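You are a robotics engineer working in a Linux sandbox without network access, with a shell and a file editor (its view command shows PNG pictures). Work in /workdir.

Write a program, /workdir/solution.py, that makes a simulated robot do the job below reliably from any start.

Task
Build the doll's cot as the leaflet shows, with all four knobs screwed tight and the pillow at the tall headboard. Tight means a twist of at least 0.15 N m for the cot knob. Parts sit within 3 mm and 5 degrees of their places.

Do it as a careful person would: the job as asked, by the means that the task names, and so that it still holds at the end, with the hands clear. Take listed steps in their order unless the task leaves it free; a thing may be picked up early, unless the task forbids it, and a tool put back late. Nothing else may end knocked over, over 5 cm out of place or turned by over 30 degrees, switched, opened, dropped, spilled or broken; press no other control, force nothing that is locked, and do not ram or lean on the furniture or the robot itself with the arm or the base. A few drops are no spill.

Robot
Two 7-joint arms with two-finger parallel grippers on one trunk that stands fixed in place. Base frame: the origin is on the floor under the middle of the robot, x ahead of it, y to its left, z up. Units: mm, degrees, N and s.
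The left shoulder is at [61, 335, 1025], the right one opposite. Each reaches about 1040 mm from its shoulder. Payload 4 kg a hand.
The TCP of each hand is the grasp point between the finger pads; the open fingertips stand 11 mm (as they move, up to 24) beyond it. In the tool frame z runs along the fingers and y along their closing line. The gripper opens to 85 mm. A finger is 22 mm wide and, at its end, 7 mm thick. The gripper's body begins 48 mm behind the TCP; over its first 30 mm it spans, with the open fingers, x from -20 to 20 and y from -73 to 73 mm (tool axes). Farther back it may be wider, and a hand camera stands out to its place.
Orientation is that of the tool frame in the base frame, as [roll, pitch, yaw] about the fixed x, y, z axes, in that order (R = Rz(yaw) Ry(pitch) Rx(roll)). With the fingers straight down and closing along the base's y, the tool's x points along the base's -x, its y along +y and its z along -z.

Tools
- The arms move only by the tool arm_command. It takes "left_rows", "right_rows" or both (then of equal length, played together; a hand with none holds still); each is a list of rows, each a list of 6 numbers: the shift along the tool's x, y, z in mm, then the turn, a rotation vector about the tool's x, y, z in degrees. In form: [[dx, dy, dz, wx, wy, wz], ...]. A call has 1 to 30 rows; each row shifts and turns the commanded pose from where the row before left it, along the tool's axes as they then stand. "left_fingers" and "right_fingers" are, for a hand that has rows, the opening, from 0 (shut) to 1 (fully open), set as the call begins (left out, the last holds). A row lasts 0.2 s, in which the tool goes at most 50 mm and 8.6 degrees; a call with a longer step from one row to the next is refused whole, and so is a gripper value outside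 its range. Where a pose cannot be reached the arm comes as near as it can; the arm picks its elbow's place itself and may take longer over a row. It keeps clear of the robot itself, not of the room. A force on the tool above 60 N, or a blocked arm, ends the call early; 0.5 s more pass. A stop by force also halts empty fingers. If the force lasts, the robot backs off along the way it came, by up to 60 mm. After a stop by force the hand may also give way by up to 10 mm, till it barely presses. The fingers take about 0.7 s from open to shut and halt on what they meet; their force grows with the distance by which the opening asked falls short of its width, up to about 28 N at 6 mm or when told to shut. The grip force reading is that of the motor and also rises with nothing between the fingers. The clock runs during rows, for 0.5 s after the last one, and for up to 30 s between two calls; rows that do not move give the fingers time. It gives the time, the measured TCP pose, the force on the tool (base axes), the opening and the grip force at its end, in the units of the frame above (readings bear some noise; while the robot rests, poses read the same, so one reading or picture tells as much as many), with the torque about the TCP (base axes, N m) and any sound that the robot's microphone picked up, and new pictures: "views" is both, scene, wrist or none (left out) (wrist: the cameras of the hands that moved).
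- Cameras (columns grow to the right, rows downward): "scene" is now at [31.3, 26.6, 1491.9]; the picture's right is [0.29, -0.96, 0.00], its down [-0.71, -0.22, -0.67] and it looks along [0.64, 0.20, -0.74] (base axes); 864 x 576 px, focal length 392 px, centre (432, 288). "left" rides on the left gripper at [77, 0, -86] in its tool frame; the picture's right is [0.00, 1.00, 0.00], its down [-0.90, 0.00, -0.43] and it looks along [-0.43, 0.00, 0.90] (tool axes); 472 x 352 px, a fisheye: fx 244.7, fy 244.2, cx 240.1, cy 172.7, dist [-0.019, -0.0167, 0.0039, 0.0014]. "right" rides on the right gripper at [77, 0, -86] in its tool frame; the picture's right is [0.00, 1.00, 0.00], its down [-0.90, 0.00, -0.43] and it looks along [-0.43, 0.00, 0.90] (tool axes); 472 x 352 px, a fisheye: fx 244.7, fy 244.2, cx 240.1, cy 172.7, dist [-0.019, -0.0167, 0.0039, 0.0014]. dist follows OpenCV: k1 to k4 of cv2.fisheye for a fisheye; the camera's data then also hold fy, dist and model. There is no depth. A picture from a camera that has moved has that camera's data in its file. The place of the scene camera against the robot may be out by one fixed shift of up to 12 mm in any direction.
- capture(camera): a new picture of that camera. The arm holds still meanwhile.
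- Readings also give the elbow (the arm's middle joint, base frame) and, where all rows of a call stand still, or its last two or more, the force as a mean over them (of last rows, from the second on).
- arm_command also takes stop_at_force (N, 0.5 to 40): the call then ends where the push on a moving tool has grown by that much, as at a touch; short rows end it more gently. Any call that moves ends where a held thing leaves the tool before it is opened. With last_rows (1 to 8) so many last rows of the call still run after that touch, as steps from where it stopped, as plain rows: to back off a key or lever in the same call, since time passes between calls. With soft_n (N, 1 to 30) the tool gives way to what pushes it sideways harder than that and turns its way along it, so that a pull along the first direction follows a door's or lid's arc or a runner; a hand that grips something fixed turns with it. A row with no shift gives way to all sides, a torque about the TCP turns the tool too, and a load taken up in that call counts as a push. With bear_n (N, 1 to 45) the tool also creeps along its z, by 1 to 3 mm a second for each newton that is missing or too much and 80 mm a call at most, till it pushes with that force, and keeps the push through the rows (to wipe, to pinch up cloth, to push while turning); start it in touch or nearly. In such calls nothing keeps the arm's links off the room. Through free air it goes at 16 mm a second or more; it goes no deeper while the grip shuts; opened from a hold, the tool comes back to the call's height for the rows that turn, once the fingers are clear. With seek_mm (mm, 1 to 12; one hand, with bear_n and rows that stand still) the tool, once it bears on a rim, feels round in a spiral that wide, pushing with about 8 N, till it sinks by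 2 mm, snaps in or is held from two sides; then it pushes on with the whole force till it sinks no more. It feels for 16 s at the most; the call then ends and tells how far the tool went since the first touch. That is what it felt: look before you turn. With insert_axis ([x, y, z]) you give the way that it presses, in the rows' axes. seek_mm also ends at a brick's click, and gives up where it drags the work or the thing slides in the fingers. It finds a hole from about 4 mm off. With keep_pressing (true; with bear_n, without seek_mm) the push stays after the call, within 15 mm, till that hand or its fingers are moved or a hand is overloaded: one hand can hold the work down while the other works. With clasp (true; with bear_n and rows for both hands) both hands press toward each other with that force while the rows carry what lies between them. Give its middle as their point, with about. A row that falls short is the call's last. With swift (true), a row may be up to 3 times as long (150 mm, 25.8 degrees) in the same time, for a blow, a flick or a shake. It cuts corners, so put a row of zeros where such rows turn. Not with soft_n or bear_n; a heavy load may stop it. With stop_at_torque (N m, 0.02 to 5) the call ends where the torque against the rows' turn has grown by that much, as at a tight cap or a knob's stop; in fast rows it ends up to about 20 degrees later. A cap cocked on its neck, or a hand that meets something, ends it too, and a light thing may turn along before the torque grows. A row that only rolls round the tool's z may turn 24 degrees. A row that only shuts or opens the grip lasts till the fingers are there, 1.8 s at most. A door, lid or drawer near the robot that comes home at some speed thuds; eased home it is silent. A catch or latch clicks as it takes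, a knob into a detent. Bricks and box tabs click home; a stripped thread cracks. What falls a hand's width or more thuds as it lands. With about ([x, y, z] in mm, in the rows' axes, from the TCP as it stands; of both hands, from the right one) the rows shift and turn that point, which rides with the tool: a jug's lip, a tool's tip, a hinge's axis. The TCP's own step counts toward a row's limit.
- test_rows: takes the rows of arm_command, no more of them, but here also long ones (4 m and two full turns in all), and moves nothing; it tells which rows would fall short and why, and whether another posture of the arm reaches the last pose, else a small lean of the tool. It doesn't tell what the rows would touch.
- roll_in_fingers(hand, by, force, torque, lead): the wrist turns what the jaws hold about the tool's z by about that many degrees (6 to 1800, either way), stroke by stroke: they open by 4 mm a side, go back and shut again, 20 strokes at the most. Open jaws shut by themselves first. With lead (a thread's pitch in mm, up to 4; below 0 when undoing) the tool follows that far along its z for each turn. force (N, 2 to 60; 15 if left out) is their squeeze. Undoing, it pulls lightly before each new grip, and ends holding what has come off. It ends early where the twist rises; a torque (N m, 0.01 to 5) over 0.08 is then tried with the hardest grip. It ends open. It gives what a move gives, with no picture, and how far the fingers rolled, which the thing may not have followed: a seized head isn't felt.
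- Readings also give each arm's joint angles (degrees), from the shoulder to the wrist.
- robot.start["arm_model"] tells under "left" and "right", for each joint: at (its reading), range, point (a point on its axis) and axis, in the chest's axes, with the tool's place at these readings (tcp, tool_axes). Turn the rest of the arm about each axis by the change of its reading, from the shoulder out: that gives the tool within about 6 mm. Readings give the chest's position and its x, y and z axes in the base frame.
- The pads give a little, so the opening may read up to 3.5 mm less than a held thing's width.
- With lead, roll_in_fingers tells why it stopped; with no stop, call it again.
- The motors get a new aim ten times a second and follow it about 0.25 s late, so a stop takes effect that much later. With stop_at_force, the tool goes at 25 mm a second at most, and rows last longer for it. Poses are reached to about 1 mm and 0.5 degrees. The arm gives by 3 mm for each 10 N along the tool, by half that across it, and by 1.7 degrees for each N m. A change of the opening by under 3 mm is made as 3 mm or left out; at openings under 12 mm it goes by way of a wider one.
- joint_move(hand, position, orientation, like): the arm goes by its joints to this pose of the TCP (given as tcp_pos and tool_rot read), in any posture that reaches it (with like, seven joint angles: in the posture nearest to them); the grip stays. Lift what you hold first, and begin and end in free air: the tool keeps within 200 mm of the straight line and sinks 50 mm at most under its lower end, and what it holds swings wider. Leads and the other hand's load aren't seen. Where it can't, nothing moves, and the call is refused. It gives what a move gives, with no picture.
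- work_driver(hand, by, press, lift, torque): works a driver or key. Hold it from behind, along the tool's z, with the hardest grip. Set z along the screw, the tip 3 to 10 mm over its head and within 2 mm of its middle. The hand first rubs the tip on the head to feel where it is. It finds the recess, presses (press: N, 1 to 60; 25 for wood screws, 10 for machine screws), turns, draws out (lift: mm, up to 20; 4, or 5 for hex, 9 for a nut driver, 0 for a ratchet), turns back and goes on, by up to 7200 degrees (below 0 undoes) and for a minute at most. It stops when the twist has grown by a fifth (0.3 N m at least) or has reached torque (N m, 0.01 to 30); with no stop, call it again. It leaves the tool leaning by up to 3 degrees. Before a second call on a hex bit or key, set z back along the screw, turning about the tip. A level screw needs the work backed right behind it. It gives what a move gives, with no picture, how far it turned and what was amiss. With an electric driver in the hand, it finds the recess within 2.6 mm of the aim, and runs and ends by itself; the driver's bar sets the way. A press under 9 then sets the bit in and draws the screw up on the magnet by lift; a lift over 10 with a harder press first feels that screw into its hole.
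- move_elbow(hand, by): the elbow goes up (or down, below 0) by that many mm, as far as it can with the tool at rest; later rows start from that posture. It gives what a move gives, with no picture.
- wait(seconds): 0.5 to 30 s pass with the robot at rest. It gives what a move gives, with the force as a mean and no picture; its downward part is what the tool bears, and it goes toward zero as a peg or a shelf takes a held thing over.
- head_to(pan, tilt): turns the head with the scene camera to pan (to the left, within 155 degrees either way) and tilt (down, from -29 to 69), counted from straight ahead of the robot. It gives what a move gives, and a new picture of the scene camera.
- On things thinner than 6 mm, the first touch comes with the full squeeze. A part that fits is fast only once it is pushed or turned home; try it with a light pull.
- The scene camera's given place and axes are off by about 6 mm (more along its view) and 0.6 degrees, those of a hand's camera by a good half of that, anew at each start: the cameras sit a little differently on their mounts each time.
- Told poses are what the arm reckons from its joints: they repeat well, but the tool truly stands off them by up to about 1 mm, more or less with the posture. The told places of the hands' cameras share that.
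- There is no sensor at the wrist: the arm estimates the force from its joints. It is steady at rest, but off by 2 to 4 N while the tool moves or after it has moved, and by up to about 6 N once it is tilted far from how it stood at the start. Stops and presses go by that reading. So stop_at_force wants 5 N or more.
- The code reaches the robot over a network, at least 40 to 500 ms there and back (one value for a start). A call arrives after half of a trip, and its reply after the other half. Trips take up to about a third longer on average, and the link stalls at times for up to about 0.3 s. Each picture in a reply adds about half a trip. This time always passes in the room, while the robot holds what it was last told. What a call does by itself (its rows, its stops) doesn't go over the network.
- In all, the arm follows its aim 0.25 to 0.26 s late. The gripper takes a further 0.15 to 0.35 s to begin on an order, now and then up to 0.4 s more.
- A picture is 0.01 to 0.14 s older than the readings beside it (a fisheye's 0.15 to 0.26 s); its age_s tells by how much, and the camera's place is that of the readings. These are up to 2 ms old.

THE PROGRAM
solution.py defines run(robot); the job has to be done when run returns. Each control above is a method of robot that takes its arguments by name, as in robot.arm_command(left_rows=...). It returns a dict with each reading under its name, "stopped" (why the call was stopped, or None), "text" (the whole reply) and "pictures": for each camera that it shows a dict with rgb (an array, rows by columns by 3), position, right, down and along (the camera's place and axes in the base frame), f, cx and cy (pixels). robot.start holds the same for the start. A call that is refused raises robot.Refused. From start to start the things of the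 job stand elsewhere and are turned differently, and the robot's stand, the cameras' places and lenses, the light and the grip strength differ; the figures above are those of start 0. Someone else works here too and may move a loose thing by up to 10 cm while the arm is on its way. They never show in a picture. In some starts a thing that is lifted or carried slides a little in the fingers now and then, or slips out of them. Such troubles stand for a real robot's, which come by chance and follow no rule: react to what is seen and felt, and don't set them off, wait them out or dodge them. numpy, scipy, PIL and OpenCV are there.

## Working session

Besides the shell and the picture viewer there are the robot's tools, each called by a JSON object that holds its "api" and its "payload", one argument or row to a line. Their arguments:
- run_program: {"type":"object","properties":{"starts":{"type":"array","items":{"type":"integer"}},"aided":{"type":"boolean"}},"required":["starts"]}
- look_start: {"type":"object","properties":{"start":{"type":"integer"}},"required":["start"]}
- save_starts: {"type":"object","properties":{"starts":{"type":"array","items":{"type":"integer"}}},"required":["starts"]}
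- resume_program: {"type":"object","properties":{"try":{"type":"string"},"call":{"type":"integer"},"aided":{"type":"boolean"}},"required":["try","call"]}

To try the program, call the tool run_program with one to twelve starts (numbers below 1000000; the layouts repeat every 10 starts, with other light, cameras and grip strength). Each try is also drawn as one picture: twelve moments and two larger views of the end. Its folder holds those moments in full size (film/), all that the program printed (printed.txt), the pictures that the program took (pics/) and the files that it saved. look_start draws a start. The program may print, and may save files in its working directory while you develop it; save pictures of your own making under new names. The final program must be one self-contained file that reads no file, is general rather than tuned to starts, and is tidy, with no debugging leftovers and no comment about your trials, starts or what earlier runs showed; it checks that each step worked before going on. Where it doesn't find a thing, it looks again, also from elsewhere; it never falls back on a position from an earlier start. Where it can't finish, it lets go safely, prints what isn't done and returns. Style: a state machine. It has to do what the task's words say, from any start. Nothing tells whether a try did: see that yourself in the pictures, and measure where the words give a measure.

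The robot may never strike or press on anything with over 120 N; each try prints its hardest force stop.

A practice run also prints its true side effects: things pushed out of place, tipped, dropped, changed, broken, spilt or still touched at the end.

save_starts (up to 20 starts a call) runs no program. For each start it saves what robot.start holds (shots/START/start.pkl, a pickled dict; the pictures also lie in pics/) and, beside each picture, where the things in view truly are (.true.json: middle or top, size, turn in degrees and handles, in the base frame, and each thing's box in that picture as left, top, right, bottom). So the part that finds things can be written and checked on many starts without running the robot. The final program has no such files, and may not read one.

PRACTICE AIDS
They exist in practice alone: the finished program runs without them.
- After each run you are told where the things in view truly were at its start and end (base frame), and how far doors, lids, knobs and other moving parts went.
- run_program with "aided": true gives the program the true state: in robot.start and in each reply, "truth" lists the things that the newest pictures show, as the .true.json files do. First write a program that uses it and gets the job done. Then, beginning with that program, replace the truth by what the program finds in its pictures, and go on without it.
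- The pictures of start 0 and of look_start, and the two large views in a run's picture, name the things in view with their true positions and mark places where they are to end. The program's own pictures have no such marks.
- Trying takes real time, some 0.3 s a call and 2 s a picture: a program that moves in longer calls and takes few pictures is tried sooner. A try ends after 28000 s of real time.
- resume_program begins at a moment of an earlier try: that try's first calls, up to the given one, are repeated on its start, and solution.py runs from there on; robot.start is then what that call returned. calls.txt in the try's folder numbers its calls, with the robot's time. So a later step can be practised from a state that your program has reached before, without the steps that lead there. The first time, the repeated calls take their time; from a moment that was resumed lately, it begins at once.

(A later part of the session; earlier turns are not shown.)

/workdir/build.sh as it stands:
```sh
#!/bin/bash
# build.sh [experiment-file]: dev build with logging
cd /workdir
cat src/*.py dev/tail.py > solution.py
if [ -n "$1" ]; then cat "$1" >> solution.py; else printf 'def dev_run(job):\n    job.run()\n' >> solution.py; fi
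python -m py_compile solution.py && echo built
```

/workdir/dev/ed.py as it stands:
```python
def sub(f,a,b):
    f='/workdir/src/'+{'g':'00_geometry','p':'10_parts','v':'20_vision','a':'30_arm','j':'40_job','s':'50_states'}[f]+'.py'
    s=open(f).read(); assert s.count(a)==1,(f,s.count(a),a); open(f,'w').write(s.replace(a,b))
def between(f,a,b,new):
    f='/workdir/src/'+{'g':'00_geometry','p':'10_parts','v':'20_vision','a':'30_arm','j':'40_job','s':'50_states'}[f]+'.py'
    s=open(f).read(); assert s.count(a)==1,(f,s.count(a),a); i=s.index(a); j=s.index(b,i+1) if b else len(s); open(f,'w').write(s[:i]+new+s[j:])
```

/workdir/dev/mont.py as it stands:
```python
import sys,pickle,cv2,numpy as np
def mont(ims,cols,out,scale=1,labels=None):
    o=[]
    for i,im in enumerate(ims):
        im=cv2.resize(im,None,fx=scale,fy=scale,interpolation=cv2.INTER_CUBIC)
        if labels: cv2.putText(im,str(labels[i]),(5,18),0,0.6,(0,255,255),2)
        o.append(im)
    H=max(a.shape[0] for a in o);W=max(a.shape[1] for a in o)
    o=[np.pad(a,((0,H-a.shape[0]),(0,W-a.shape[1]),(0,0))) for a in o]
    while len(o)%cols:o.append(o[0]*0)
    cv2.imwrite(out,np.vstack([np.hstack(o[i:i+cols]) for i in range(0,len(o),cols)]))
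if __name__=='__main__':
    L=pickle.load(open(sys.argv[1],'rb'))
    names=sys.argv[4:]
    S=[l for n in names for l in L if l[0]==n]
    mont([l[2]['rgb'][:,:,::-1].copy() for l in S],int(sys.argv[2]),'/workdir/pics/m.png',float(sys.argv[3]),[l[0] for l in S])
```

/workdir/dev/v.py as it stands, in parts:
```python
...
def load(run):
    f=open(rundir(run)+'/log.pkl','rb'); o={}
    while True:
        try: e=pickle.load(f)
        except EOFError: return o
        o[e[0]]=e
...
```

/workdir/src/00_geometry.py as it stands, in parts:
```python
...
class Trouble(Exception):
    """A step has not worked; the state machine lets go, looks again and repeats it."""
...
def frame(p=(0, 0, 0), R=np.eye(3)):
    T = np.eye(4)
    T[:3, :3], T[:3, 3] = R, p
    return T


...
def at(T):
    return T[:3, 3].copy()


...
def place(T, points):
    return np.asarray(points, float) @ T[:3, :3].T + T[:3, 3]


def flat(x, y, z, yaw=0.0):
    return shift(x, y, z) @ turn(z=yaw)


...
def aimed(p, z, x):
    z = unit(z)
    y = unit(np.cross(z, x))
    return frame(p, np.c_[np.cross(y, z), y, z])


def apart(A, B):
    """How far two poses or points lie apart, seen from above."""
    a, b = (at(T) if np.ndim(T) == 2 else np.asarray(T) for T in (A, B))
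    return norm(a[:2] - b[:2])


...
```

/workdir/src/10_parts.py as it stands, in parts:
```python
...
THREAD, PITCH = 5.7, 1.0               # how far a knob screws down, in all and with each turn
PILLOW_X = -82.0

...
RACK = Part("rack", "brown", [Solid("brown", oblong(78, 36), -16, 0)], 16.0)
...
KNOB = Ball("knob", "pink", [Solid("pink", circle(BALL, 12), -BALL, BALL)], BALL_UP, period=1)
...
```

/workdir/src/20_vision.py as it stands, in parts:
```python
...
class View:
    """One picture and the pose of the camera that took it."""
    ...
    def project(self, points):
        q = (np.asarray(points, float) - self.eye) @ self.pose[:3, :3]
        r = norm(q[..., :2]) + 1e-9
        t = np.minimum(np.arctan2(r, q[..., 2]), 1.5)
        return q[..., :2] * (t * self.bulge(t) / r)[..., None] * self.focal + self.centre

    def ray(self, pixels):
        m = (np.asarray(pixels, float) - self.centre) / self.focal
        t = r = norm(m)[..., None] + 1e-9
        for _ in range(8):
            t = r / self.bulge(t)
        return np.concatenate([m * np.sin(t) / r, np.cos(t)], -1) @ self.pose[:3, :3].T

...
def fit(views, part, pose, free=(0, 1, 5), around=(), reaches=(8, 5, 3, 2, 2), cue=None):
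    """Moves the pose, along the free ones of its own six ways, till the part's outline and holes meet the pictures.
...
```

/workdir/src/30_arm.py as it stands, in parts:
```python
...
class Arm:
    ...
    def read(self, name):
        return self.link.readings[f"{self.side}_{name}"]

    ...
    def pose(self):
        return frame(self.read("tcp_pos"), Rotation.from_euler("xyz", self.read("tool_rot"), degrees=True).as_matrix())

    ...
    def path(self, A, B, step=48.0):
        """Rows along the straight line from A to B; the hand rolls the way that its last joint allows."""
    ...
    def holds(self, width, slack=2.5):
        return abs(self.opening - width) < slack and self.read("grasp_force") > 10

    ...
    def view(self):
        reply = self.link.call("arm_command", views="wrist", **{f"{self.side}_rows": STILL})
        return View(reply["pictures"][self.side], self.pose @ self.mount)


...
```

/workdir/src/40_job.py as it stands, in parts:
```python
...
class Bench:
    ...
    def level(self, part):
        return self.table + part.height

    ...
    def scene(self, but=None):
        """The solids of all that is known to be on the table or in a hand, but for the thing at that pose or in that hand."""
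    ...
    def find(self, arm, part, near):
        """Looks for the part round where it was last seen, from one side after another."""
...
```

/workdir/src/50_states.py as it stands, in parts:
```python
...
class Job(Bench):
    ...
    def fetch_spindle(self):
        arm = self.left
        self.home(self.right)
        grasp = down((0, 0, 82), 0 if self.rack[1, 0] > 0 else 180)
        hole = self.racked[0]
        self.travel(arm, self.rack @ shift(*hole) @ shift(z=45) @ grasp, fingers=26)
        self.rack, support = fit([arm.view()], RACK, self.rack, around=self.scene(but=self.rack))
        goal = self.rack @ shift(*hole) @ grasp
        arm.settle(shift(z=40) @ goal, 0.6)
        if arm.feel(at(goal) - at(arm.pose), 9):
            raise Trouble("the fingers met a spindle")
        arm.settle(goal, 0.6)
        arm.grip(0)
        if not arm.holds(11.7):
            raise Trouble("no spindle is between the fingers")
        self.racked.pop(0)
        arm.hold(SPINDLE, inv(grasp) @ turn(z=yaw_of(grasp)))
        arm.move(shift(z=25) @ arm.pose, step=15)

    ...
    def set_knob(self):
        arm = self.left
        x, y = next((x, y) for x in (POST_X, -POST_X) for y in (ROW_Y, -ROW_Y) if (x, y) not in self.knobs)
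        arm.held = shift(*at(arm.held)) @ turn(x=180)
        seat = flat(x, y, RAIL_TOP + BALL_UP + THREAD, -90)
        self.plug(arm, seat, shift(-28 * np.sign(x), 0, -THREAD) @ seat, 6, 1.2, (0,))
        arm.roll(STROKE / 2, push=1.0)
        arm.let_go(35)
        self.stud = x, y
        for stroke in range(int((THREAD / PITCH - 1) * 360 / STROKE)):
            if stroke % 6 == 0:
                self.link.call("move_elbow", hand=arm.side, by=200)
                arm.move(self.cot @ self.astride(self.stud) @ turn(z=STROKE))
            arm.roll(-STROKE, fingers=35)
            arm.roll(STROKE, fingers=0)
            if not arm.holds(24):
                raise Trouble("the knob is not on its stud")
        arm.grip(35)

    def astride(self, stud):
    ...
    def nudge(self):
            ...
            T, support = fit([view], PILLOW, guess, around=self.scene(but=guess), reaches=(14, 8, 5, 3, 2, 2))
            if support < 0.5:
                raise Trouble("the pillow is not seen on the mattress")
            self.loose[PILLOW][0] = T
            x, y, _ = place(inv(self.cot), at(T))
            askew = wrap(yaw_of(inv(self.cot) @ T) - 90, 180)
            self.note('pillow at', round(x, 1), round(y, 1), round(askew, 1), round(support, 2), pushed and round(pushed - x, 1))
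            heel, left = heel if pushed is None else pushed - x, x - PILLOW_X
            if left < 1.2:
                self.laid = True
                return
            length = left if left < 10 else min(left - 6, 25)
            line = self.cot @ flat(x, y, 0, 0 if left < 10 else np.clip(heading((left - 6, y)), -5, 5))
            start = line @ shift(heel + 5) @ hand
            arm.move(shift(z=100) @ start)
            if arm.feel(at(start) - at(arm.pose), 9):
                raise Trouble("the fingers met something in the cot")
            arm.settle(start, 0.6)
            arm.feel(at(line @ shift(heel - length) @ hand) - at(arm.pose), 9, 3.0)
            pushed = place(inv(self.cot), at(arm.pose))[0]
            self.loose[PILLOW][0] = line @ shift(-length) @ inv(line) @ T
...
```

View /workdir/pics/m.png

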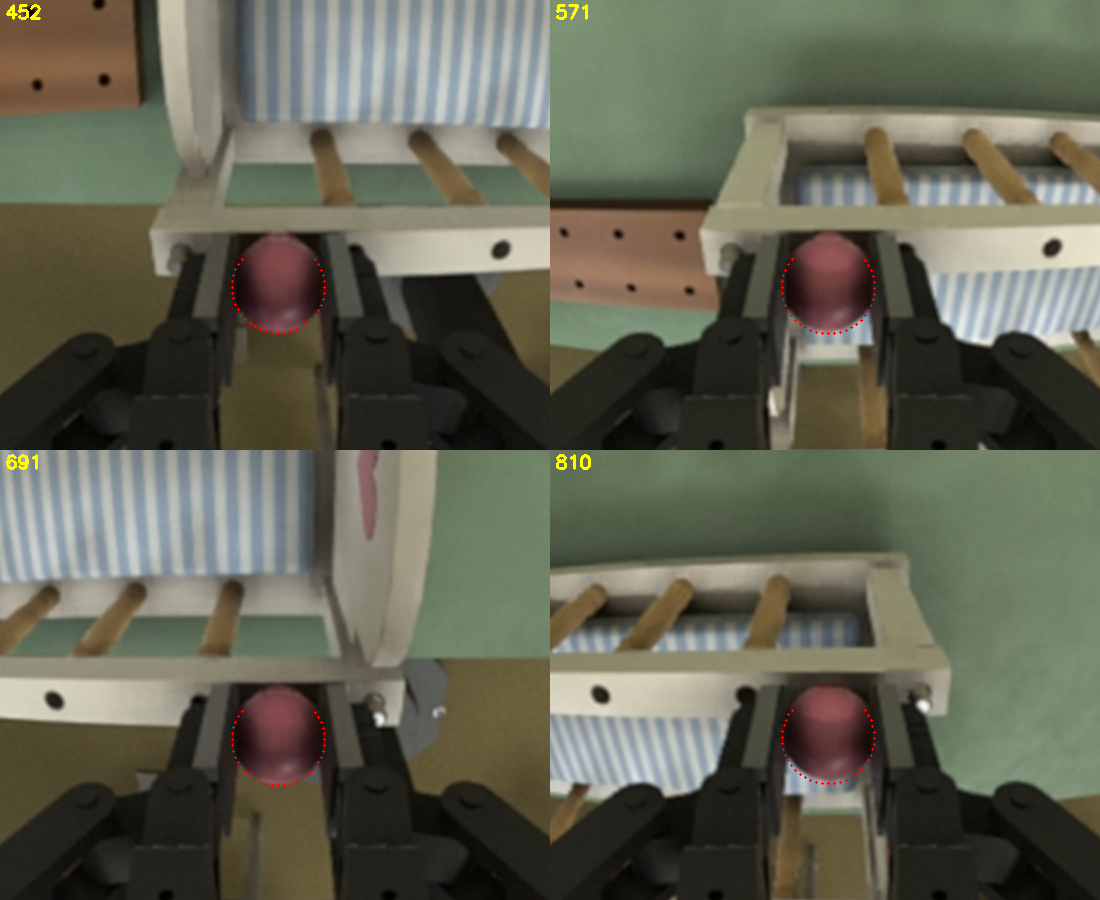

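```bash
cd /workdir; ls -l --time-style=full-iso runs/035_start3*/trace.txt runs/03[34]_start26/trace.txt| awk '{print $6,$7,$9}'; cat runs/035_start31/calls.txt | head -3; ls runs/035_start31
```

```text
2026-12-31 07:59:50.056945667 runs/033_start26/trace.txt
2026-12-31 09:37:06.318967362 runs/034_start26/trace.txt
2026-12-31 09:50:04.521758103 runs/035_start30/trace.txt
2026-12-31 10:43:57.782377570 runs/035_start31/trace.txt
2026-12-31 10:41:58.267734819 runs/035_start32/trace.txt
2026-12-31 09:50:40.232645376 runs/035_start33/trace.txt
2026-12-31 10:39:11.131650708 runs/035_start34/trace.txt
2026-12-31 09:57:37.874693521 runs/035_start35/trace.txt
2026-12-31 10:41:50.554818766 runs/035_start36/trace.txt
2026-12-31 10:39:23.182357104 runs/035_start37/trace.txt
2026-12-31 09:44:41.214737051 runs/035_start38/trace.txt
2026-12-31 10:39:53.921914820 runs/035_start39/trace.txt
1 7.6 s joint_move
2 13.5 s arm_command
3 14.4 s arm_command
calls.txt
film
film.png
log.pkl
pics
printed.txt
solution.py
states.pkl
trace.txt
```

```bash
cd /workdir; ls -t pics | head -60 | tr '\n' ' '; echo; ls runs/00[1-3]*/pics | head -40 | tr '\n' ' '; grep -o '"name": "[^"]*"' shots/0/pics/000_scene.true.json | sort | uniq -c; python - <<'EOF'
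import json
d=json.load(open('/workdir/shots/0/pics/000_scene.true.json'))
for t in (d if isinstance(d,list) else d.get('things',[])):
    if 'spindle' not in t['name'] or 'leaf' in t['name']: print(t)
EOF
```

```text
m.png m1.png m0.png z1.png z0.png 
runs/002_start0/pics: 000_left.json 000_left.png 000_right.json 000_right.png 000_scene.json 000_scene.png 002_scene.json 002_scene.png 004_left.json 004_left.png 006_left.json 006_left.png 009_left.json 009_left.png 011_left.json 011_left.png 013_left.json 013_left.png 015_left.json 015_left.png 018_left.json 018_left.png 020_left.json 020_left.png 023_left.json 023_left.png 025_left.json 025_left.png 027_left.json 027_left.png 030_left.json 030_left.png 032_left.json 032_left.png 034_left.json 034_left.png 038_right.json 038_right.png 041_right.json       1 "name": "cot base"
      1 "name": "cot footboard"
      1 "name": "cot headboard"
      2 "name": "cot knob"
      1 "name": "cot pillow"
      2 "name": "cot rail"
      8 "name": "cot spindle"
{'name': 'cot base', 'centre': [802.0, 255.0, 764.0], 'size': [268.0, 156.0, 48.0], 'yaw': -98.0, 'tilt': 0, 'foot_top_z': [740.0, 788.0], 'box': [375, 229, 486, 294]}
{'name': 'cot headboard', 'centre': [749.0, 549.0, 748.0], 'size': [16.0, 148.0, 137.0], 'yaw': -168.0, 'tilt': 90, 'foot_top_z': [740.0, 756.0], 'box': [297, 239, 355, 274]}
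{'name': 'cot footboard', 'centre': [829.0, -23.0, 748.0], 'size': [16.0, 148.0, 120.0], 'yaw': -147.0, 'tilt': 90, 'foot_top_z': [740.0, 756.0], 'box': [500, 266, 523, 289]}
{'name': 'cot rail', 'centre': [554.0, 241.0, 747.0], 'size': [262.0, 16.0, 15.0], 'yaw': -78.0, 'tilt': 0, 'foot_top_z': [740.0, 755.0], 'box': [352, 325, 462, 341]}
{'name': 'cot rail', 'centre': [632.0, 233.0, 747.0], 'size': [262.0, 16.0, 15.0], 'yaw': 95.0, 'tilt': 0, 'foot_top_z': [740.0, 755.0], 'box': [369, 298, 473, 322]}
{'name': 'cot pillow', 'centre': [641.0, -93.0, 751.0], 'size': [44.0, 86.0, 22.0], 'yaw': -64.0, 'tilt': 0, 'foot_top_z': [740.0, 762.0], 'box': [539, 321, 568, 353]}
{'name': 'cot knob', 'centre': [538.0, 73.0, 754.0], 'size': [25.0, 25.0, 27.0], 'yaw': 165.0, 'tilt': 0, 'foot_top_z': [740.0, 767.0], 'box': [469, 348, 480, 360]}
{'name': 'cot knob', 'centre': [556.0, -6.0, 754.0], 'size': [25.0, 25.0, 27.0], 'yaw': -109.0, 'tilt': 0, 'foot_top_z': [740.0, 767.0], 'box': [505, 350, 517, 362]}
```

```bash
cd /workdir; ls runs | head -5; ls runs/001*/pics runs/001*/ 2>/dev/null | head -30 | tr '\n' ' '; python - <<'EOF'
import sys,glob,cv2
sys.path.insert(0,'/workdir/dev')
from mont import mont
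fs=sorted(glob.glob('/workdir/runs/002_start0/pics/*_left.png'))[1:9]
mont([cv2.imread(f) for f in fs],4,'/workdir/pics/m.png',0.7,[f[-12:] for f in fs])
EOF
```

```text
002_start0
003_start1
004_start1
005_start1
006_start1
```

View /workdir/pics/m.png

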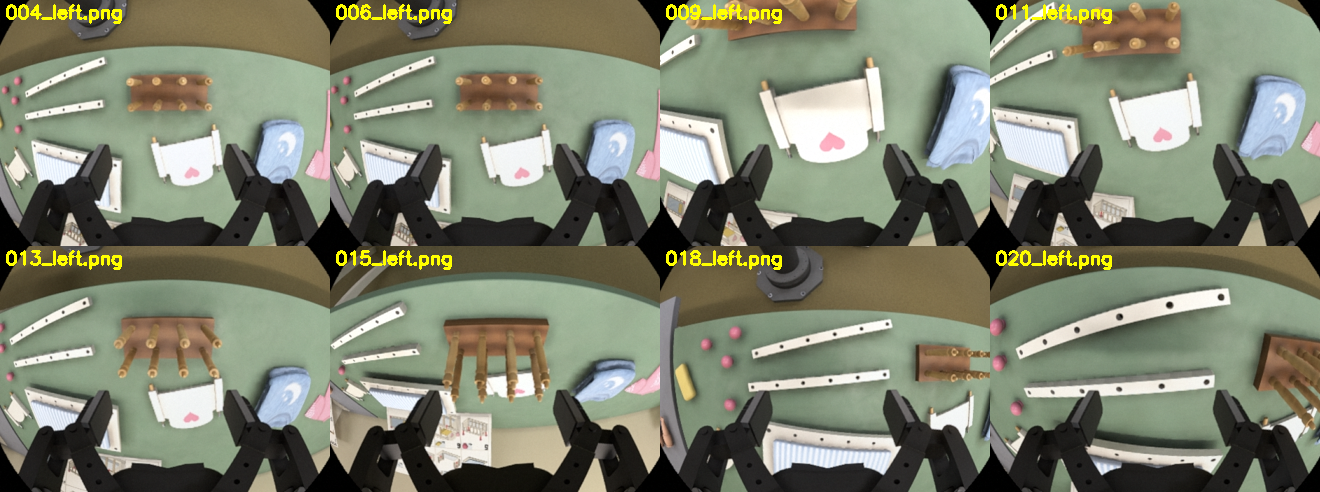

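```bash
cd /workdir; python - <<'EOF'
import sys,glob,cv2
sys.path.insert(0,'/workdir/dev')
from mont import mont
fs=sorted(glob.glob('/workdir/runs/002_start0/pics/*_left.png'))[9:]+sorted(glob.glob('/workdir/runs/002_start0/pics/*_right.png'))[1:3]
mont([cv2.imread(f) for f in fs],4,'/workdir/pics/m.png',0.7,[f[-13:] for f in fs])
EOF
```

```text
(no output)
```

View /workdir/pics/m.png

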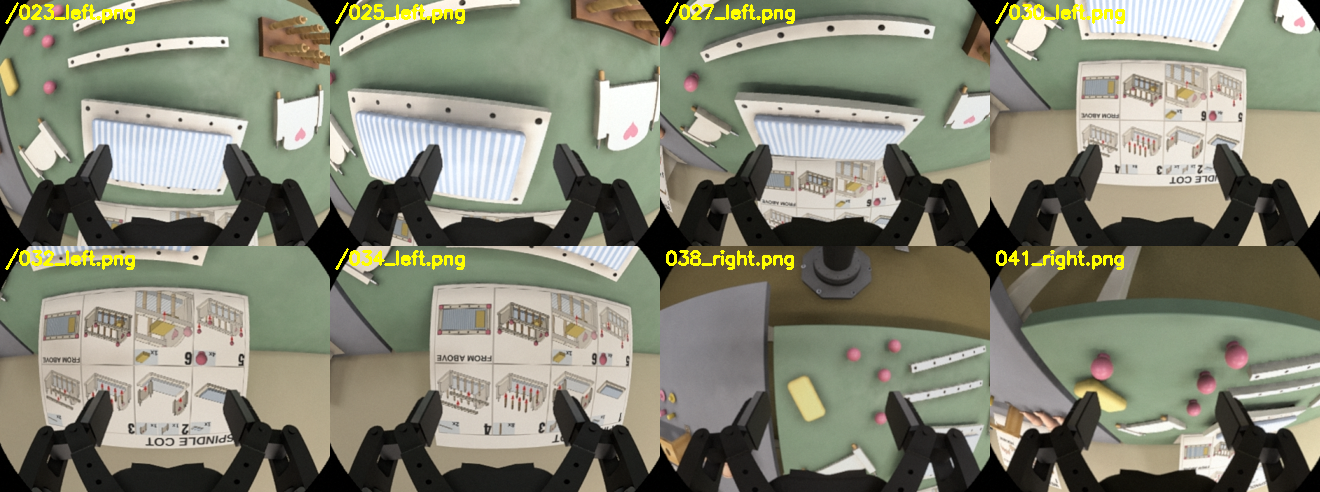

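```bash
cd /workdir; cat > dev/t43.py <<'EOF'
exec(open('/workdir/dev/v.py').read())
ims=[]
for n in ('032','034'):
    f=f'/workdir/runs/002_start0/pics/{n}_left'; d=json.load(open(f+'.json')); d['rgb']=cv2.imread(f+'.png')[:,:,::-1]
    v=View(d,frame(d['position'],np.c_[d['right'],d['down'],d['along']]))
    r,g,b=np.moveaxis(v.rgb.astype(float),2,0)
    c={'032':(86,108),'034':(192,107)}[n]
    F=aimed(v.eye,v.ray(np.array(c,float)),v.pose[:3,0]); print(n,v.eye,F[:3,2])
    s=np.linspace(-.2,.2,800); t=np.linspace(-.12,.12,480); X,Y=np.meshgrid(s,t)
    P=place(F,np.stack([X,Y,0*X+1],-1)*100)
    im=cv2.remap(np.ascontiguousarray(v.rgb[:,:,::-1]),v.project(P).astype(np.float32),None,cv2.INTER_CUBIC); ims.append(im); cv2.imwrite(f'/tmp/leaf{n}.png',im)
mont(ims,1,'/workdir/pics/m.png',1.0,['032','034'])
EOF
python dev/t43.py
```

```text
032 [767.9 329.  983.9] [ 0.6  -0.59 -0.54]
034 [767.9 179.5 982.6] [ 0.75 -0.19 -0.63]
```

View /workdir/pics/m.png

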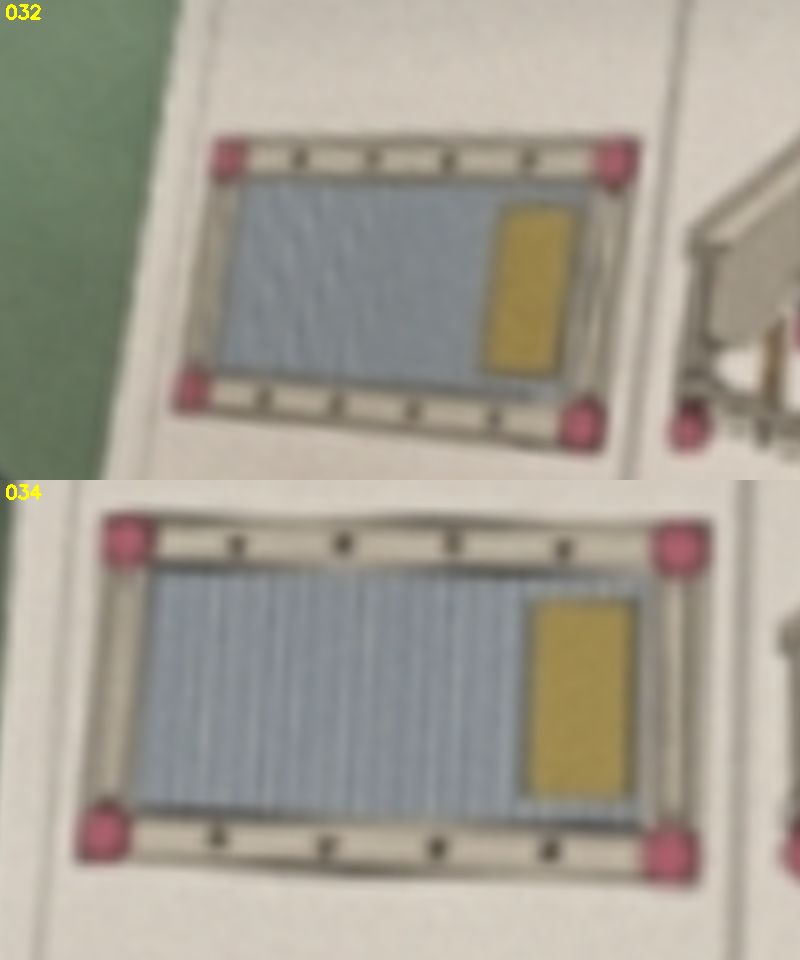

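```bash
cd /workdir; python - <<'EOF'
import cv2,numpy as np
for n in ('032','034'):
    im=cv2.imread(f'/tmp/leaf{n}.png').astype(np.float32); b,g,r=np.moveaxis(im,2,0)
    def blobs(m,k):
        c,l,s,cen=cv2.connectedComponentsWithStats(m.astype(np.uint8)); return [(cen[i],l==i) for i in range(1,c) if s[i,4]>k and cen[i][0]<(660 if n=='032' else 730)]
    ks=np.array([c for c,_ in blobs((r-g>40)&(b>g-5),300)]); ks=ks[np.argsort(ks[:,0])]
    L=ks[:2][np.argsort(ks[:2,1])]; R=ks[2:][np.argsort(ks[2:,1])]
    H=cv2.getPerspectiveTransform(np.float32([*L,*R]),np.float32([[-122,-66],[-122,66],[122,-66],[122,66]]))
    for th in (20,30,40):
        c,m=max(blobs((g-b>th)&(r-g<35),3000),key=lambda q:q[1].sum())
        P=cv2.perspectiveTransform(np.float32(np.argwhere(m)[:,::-1])[None],H)[0]; print(n,th,P.mean(0),np.percentile(P[:,0],[1,99]),np.percentile(P[:,1],[1,99]))
EOF
```

```text
032 20 [-236.64781  -34.24881] [-309.66923676 -183.57775787] [-160.99061813  119.28446808]
032 30 [83.329926   0.3785505] [ 63.01589573 103.29987373] [-39.7809359   40.25439541]
032 40 [83.11173    0.3934153] [ 65.87455894 100.06397934] [-37.46983311  38.01206085]
034 20 [83.23304    0.5523843] [ 60.97371826 105.44133881] [-42.42858414  42.51854523]
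034 30 [82.86132     0.49470425] [ 62.57644203 103.07361649] [-40.8370118   40.92786049]
034 40 [82.81949     0.47996435] [ 64.43805878 101.18133545] [-38.72666374  39.02993401]
```

```bash
cd /workdir; grep -h "fit rack" runs/035_*/trace.txt | awk '{print $3}' | sort | uniq -c | tr '\n' ' '; cd dev; cat > /tmp/ed5.py <<'EOF'
exec(open('ed.py').read())
sub('p',"PILLOW_X = -82.0","PILLOW_X = -83.0")
sub('s',"""            if left < 1.2:
                self.laid = True
""","""            if left < 1.2:
                if np.hypot(left, y) > 3 or abs(askew) > 5:
                    raise Trouble("the pillow is off its place")
                self.laid = True
""")
sub('s',"""        self.rack, support = fit([arm.view()], RACK, self.rack, around=self.scene(but=self.rack))
""","""        T, support = fit([arm.view()], RACK, self.rack, around=self.scene(but=self.rack))
        if support < 0.4 or apart(T, self.rack) > 9:
            self.rack = self.find(arm, RACK, self.rack)
            raise Trouble("the rack is not where it was seen")
        self.rack = T
""")
sub('s',"""            if not arm.holds(24):
                raise""","""            if not arm.holds(24):
                self.loose[KNOB].insert(0, flat(*at(arm.pose)[:2], self.level(KNOB)))
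                self.stud = None
                raise""")
EOF
python /tmp/ed5.py; cd ..; ./build.sh
```

```text
      2 s=0.54       1 s=0.55       2 s=0.57       3 s=0.60       2 s=0.61       1 s=0.79       1 s=0.80       2 s=0.82       3 s=0.83       2 s=0.85       2 s=0.86       4 s=0.88       2 s=0.89       1 s=0.90       2 s=0.93       7 s=0.94      16 s=0.95       7 s=0.96       6 s=0.97       8 s=0.98       4 s=0.99      19 s=1.00       1 s=1.02 built
```

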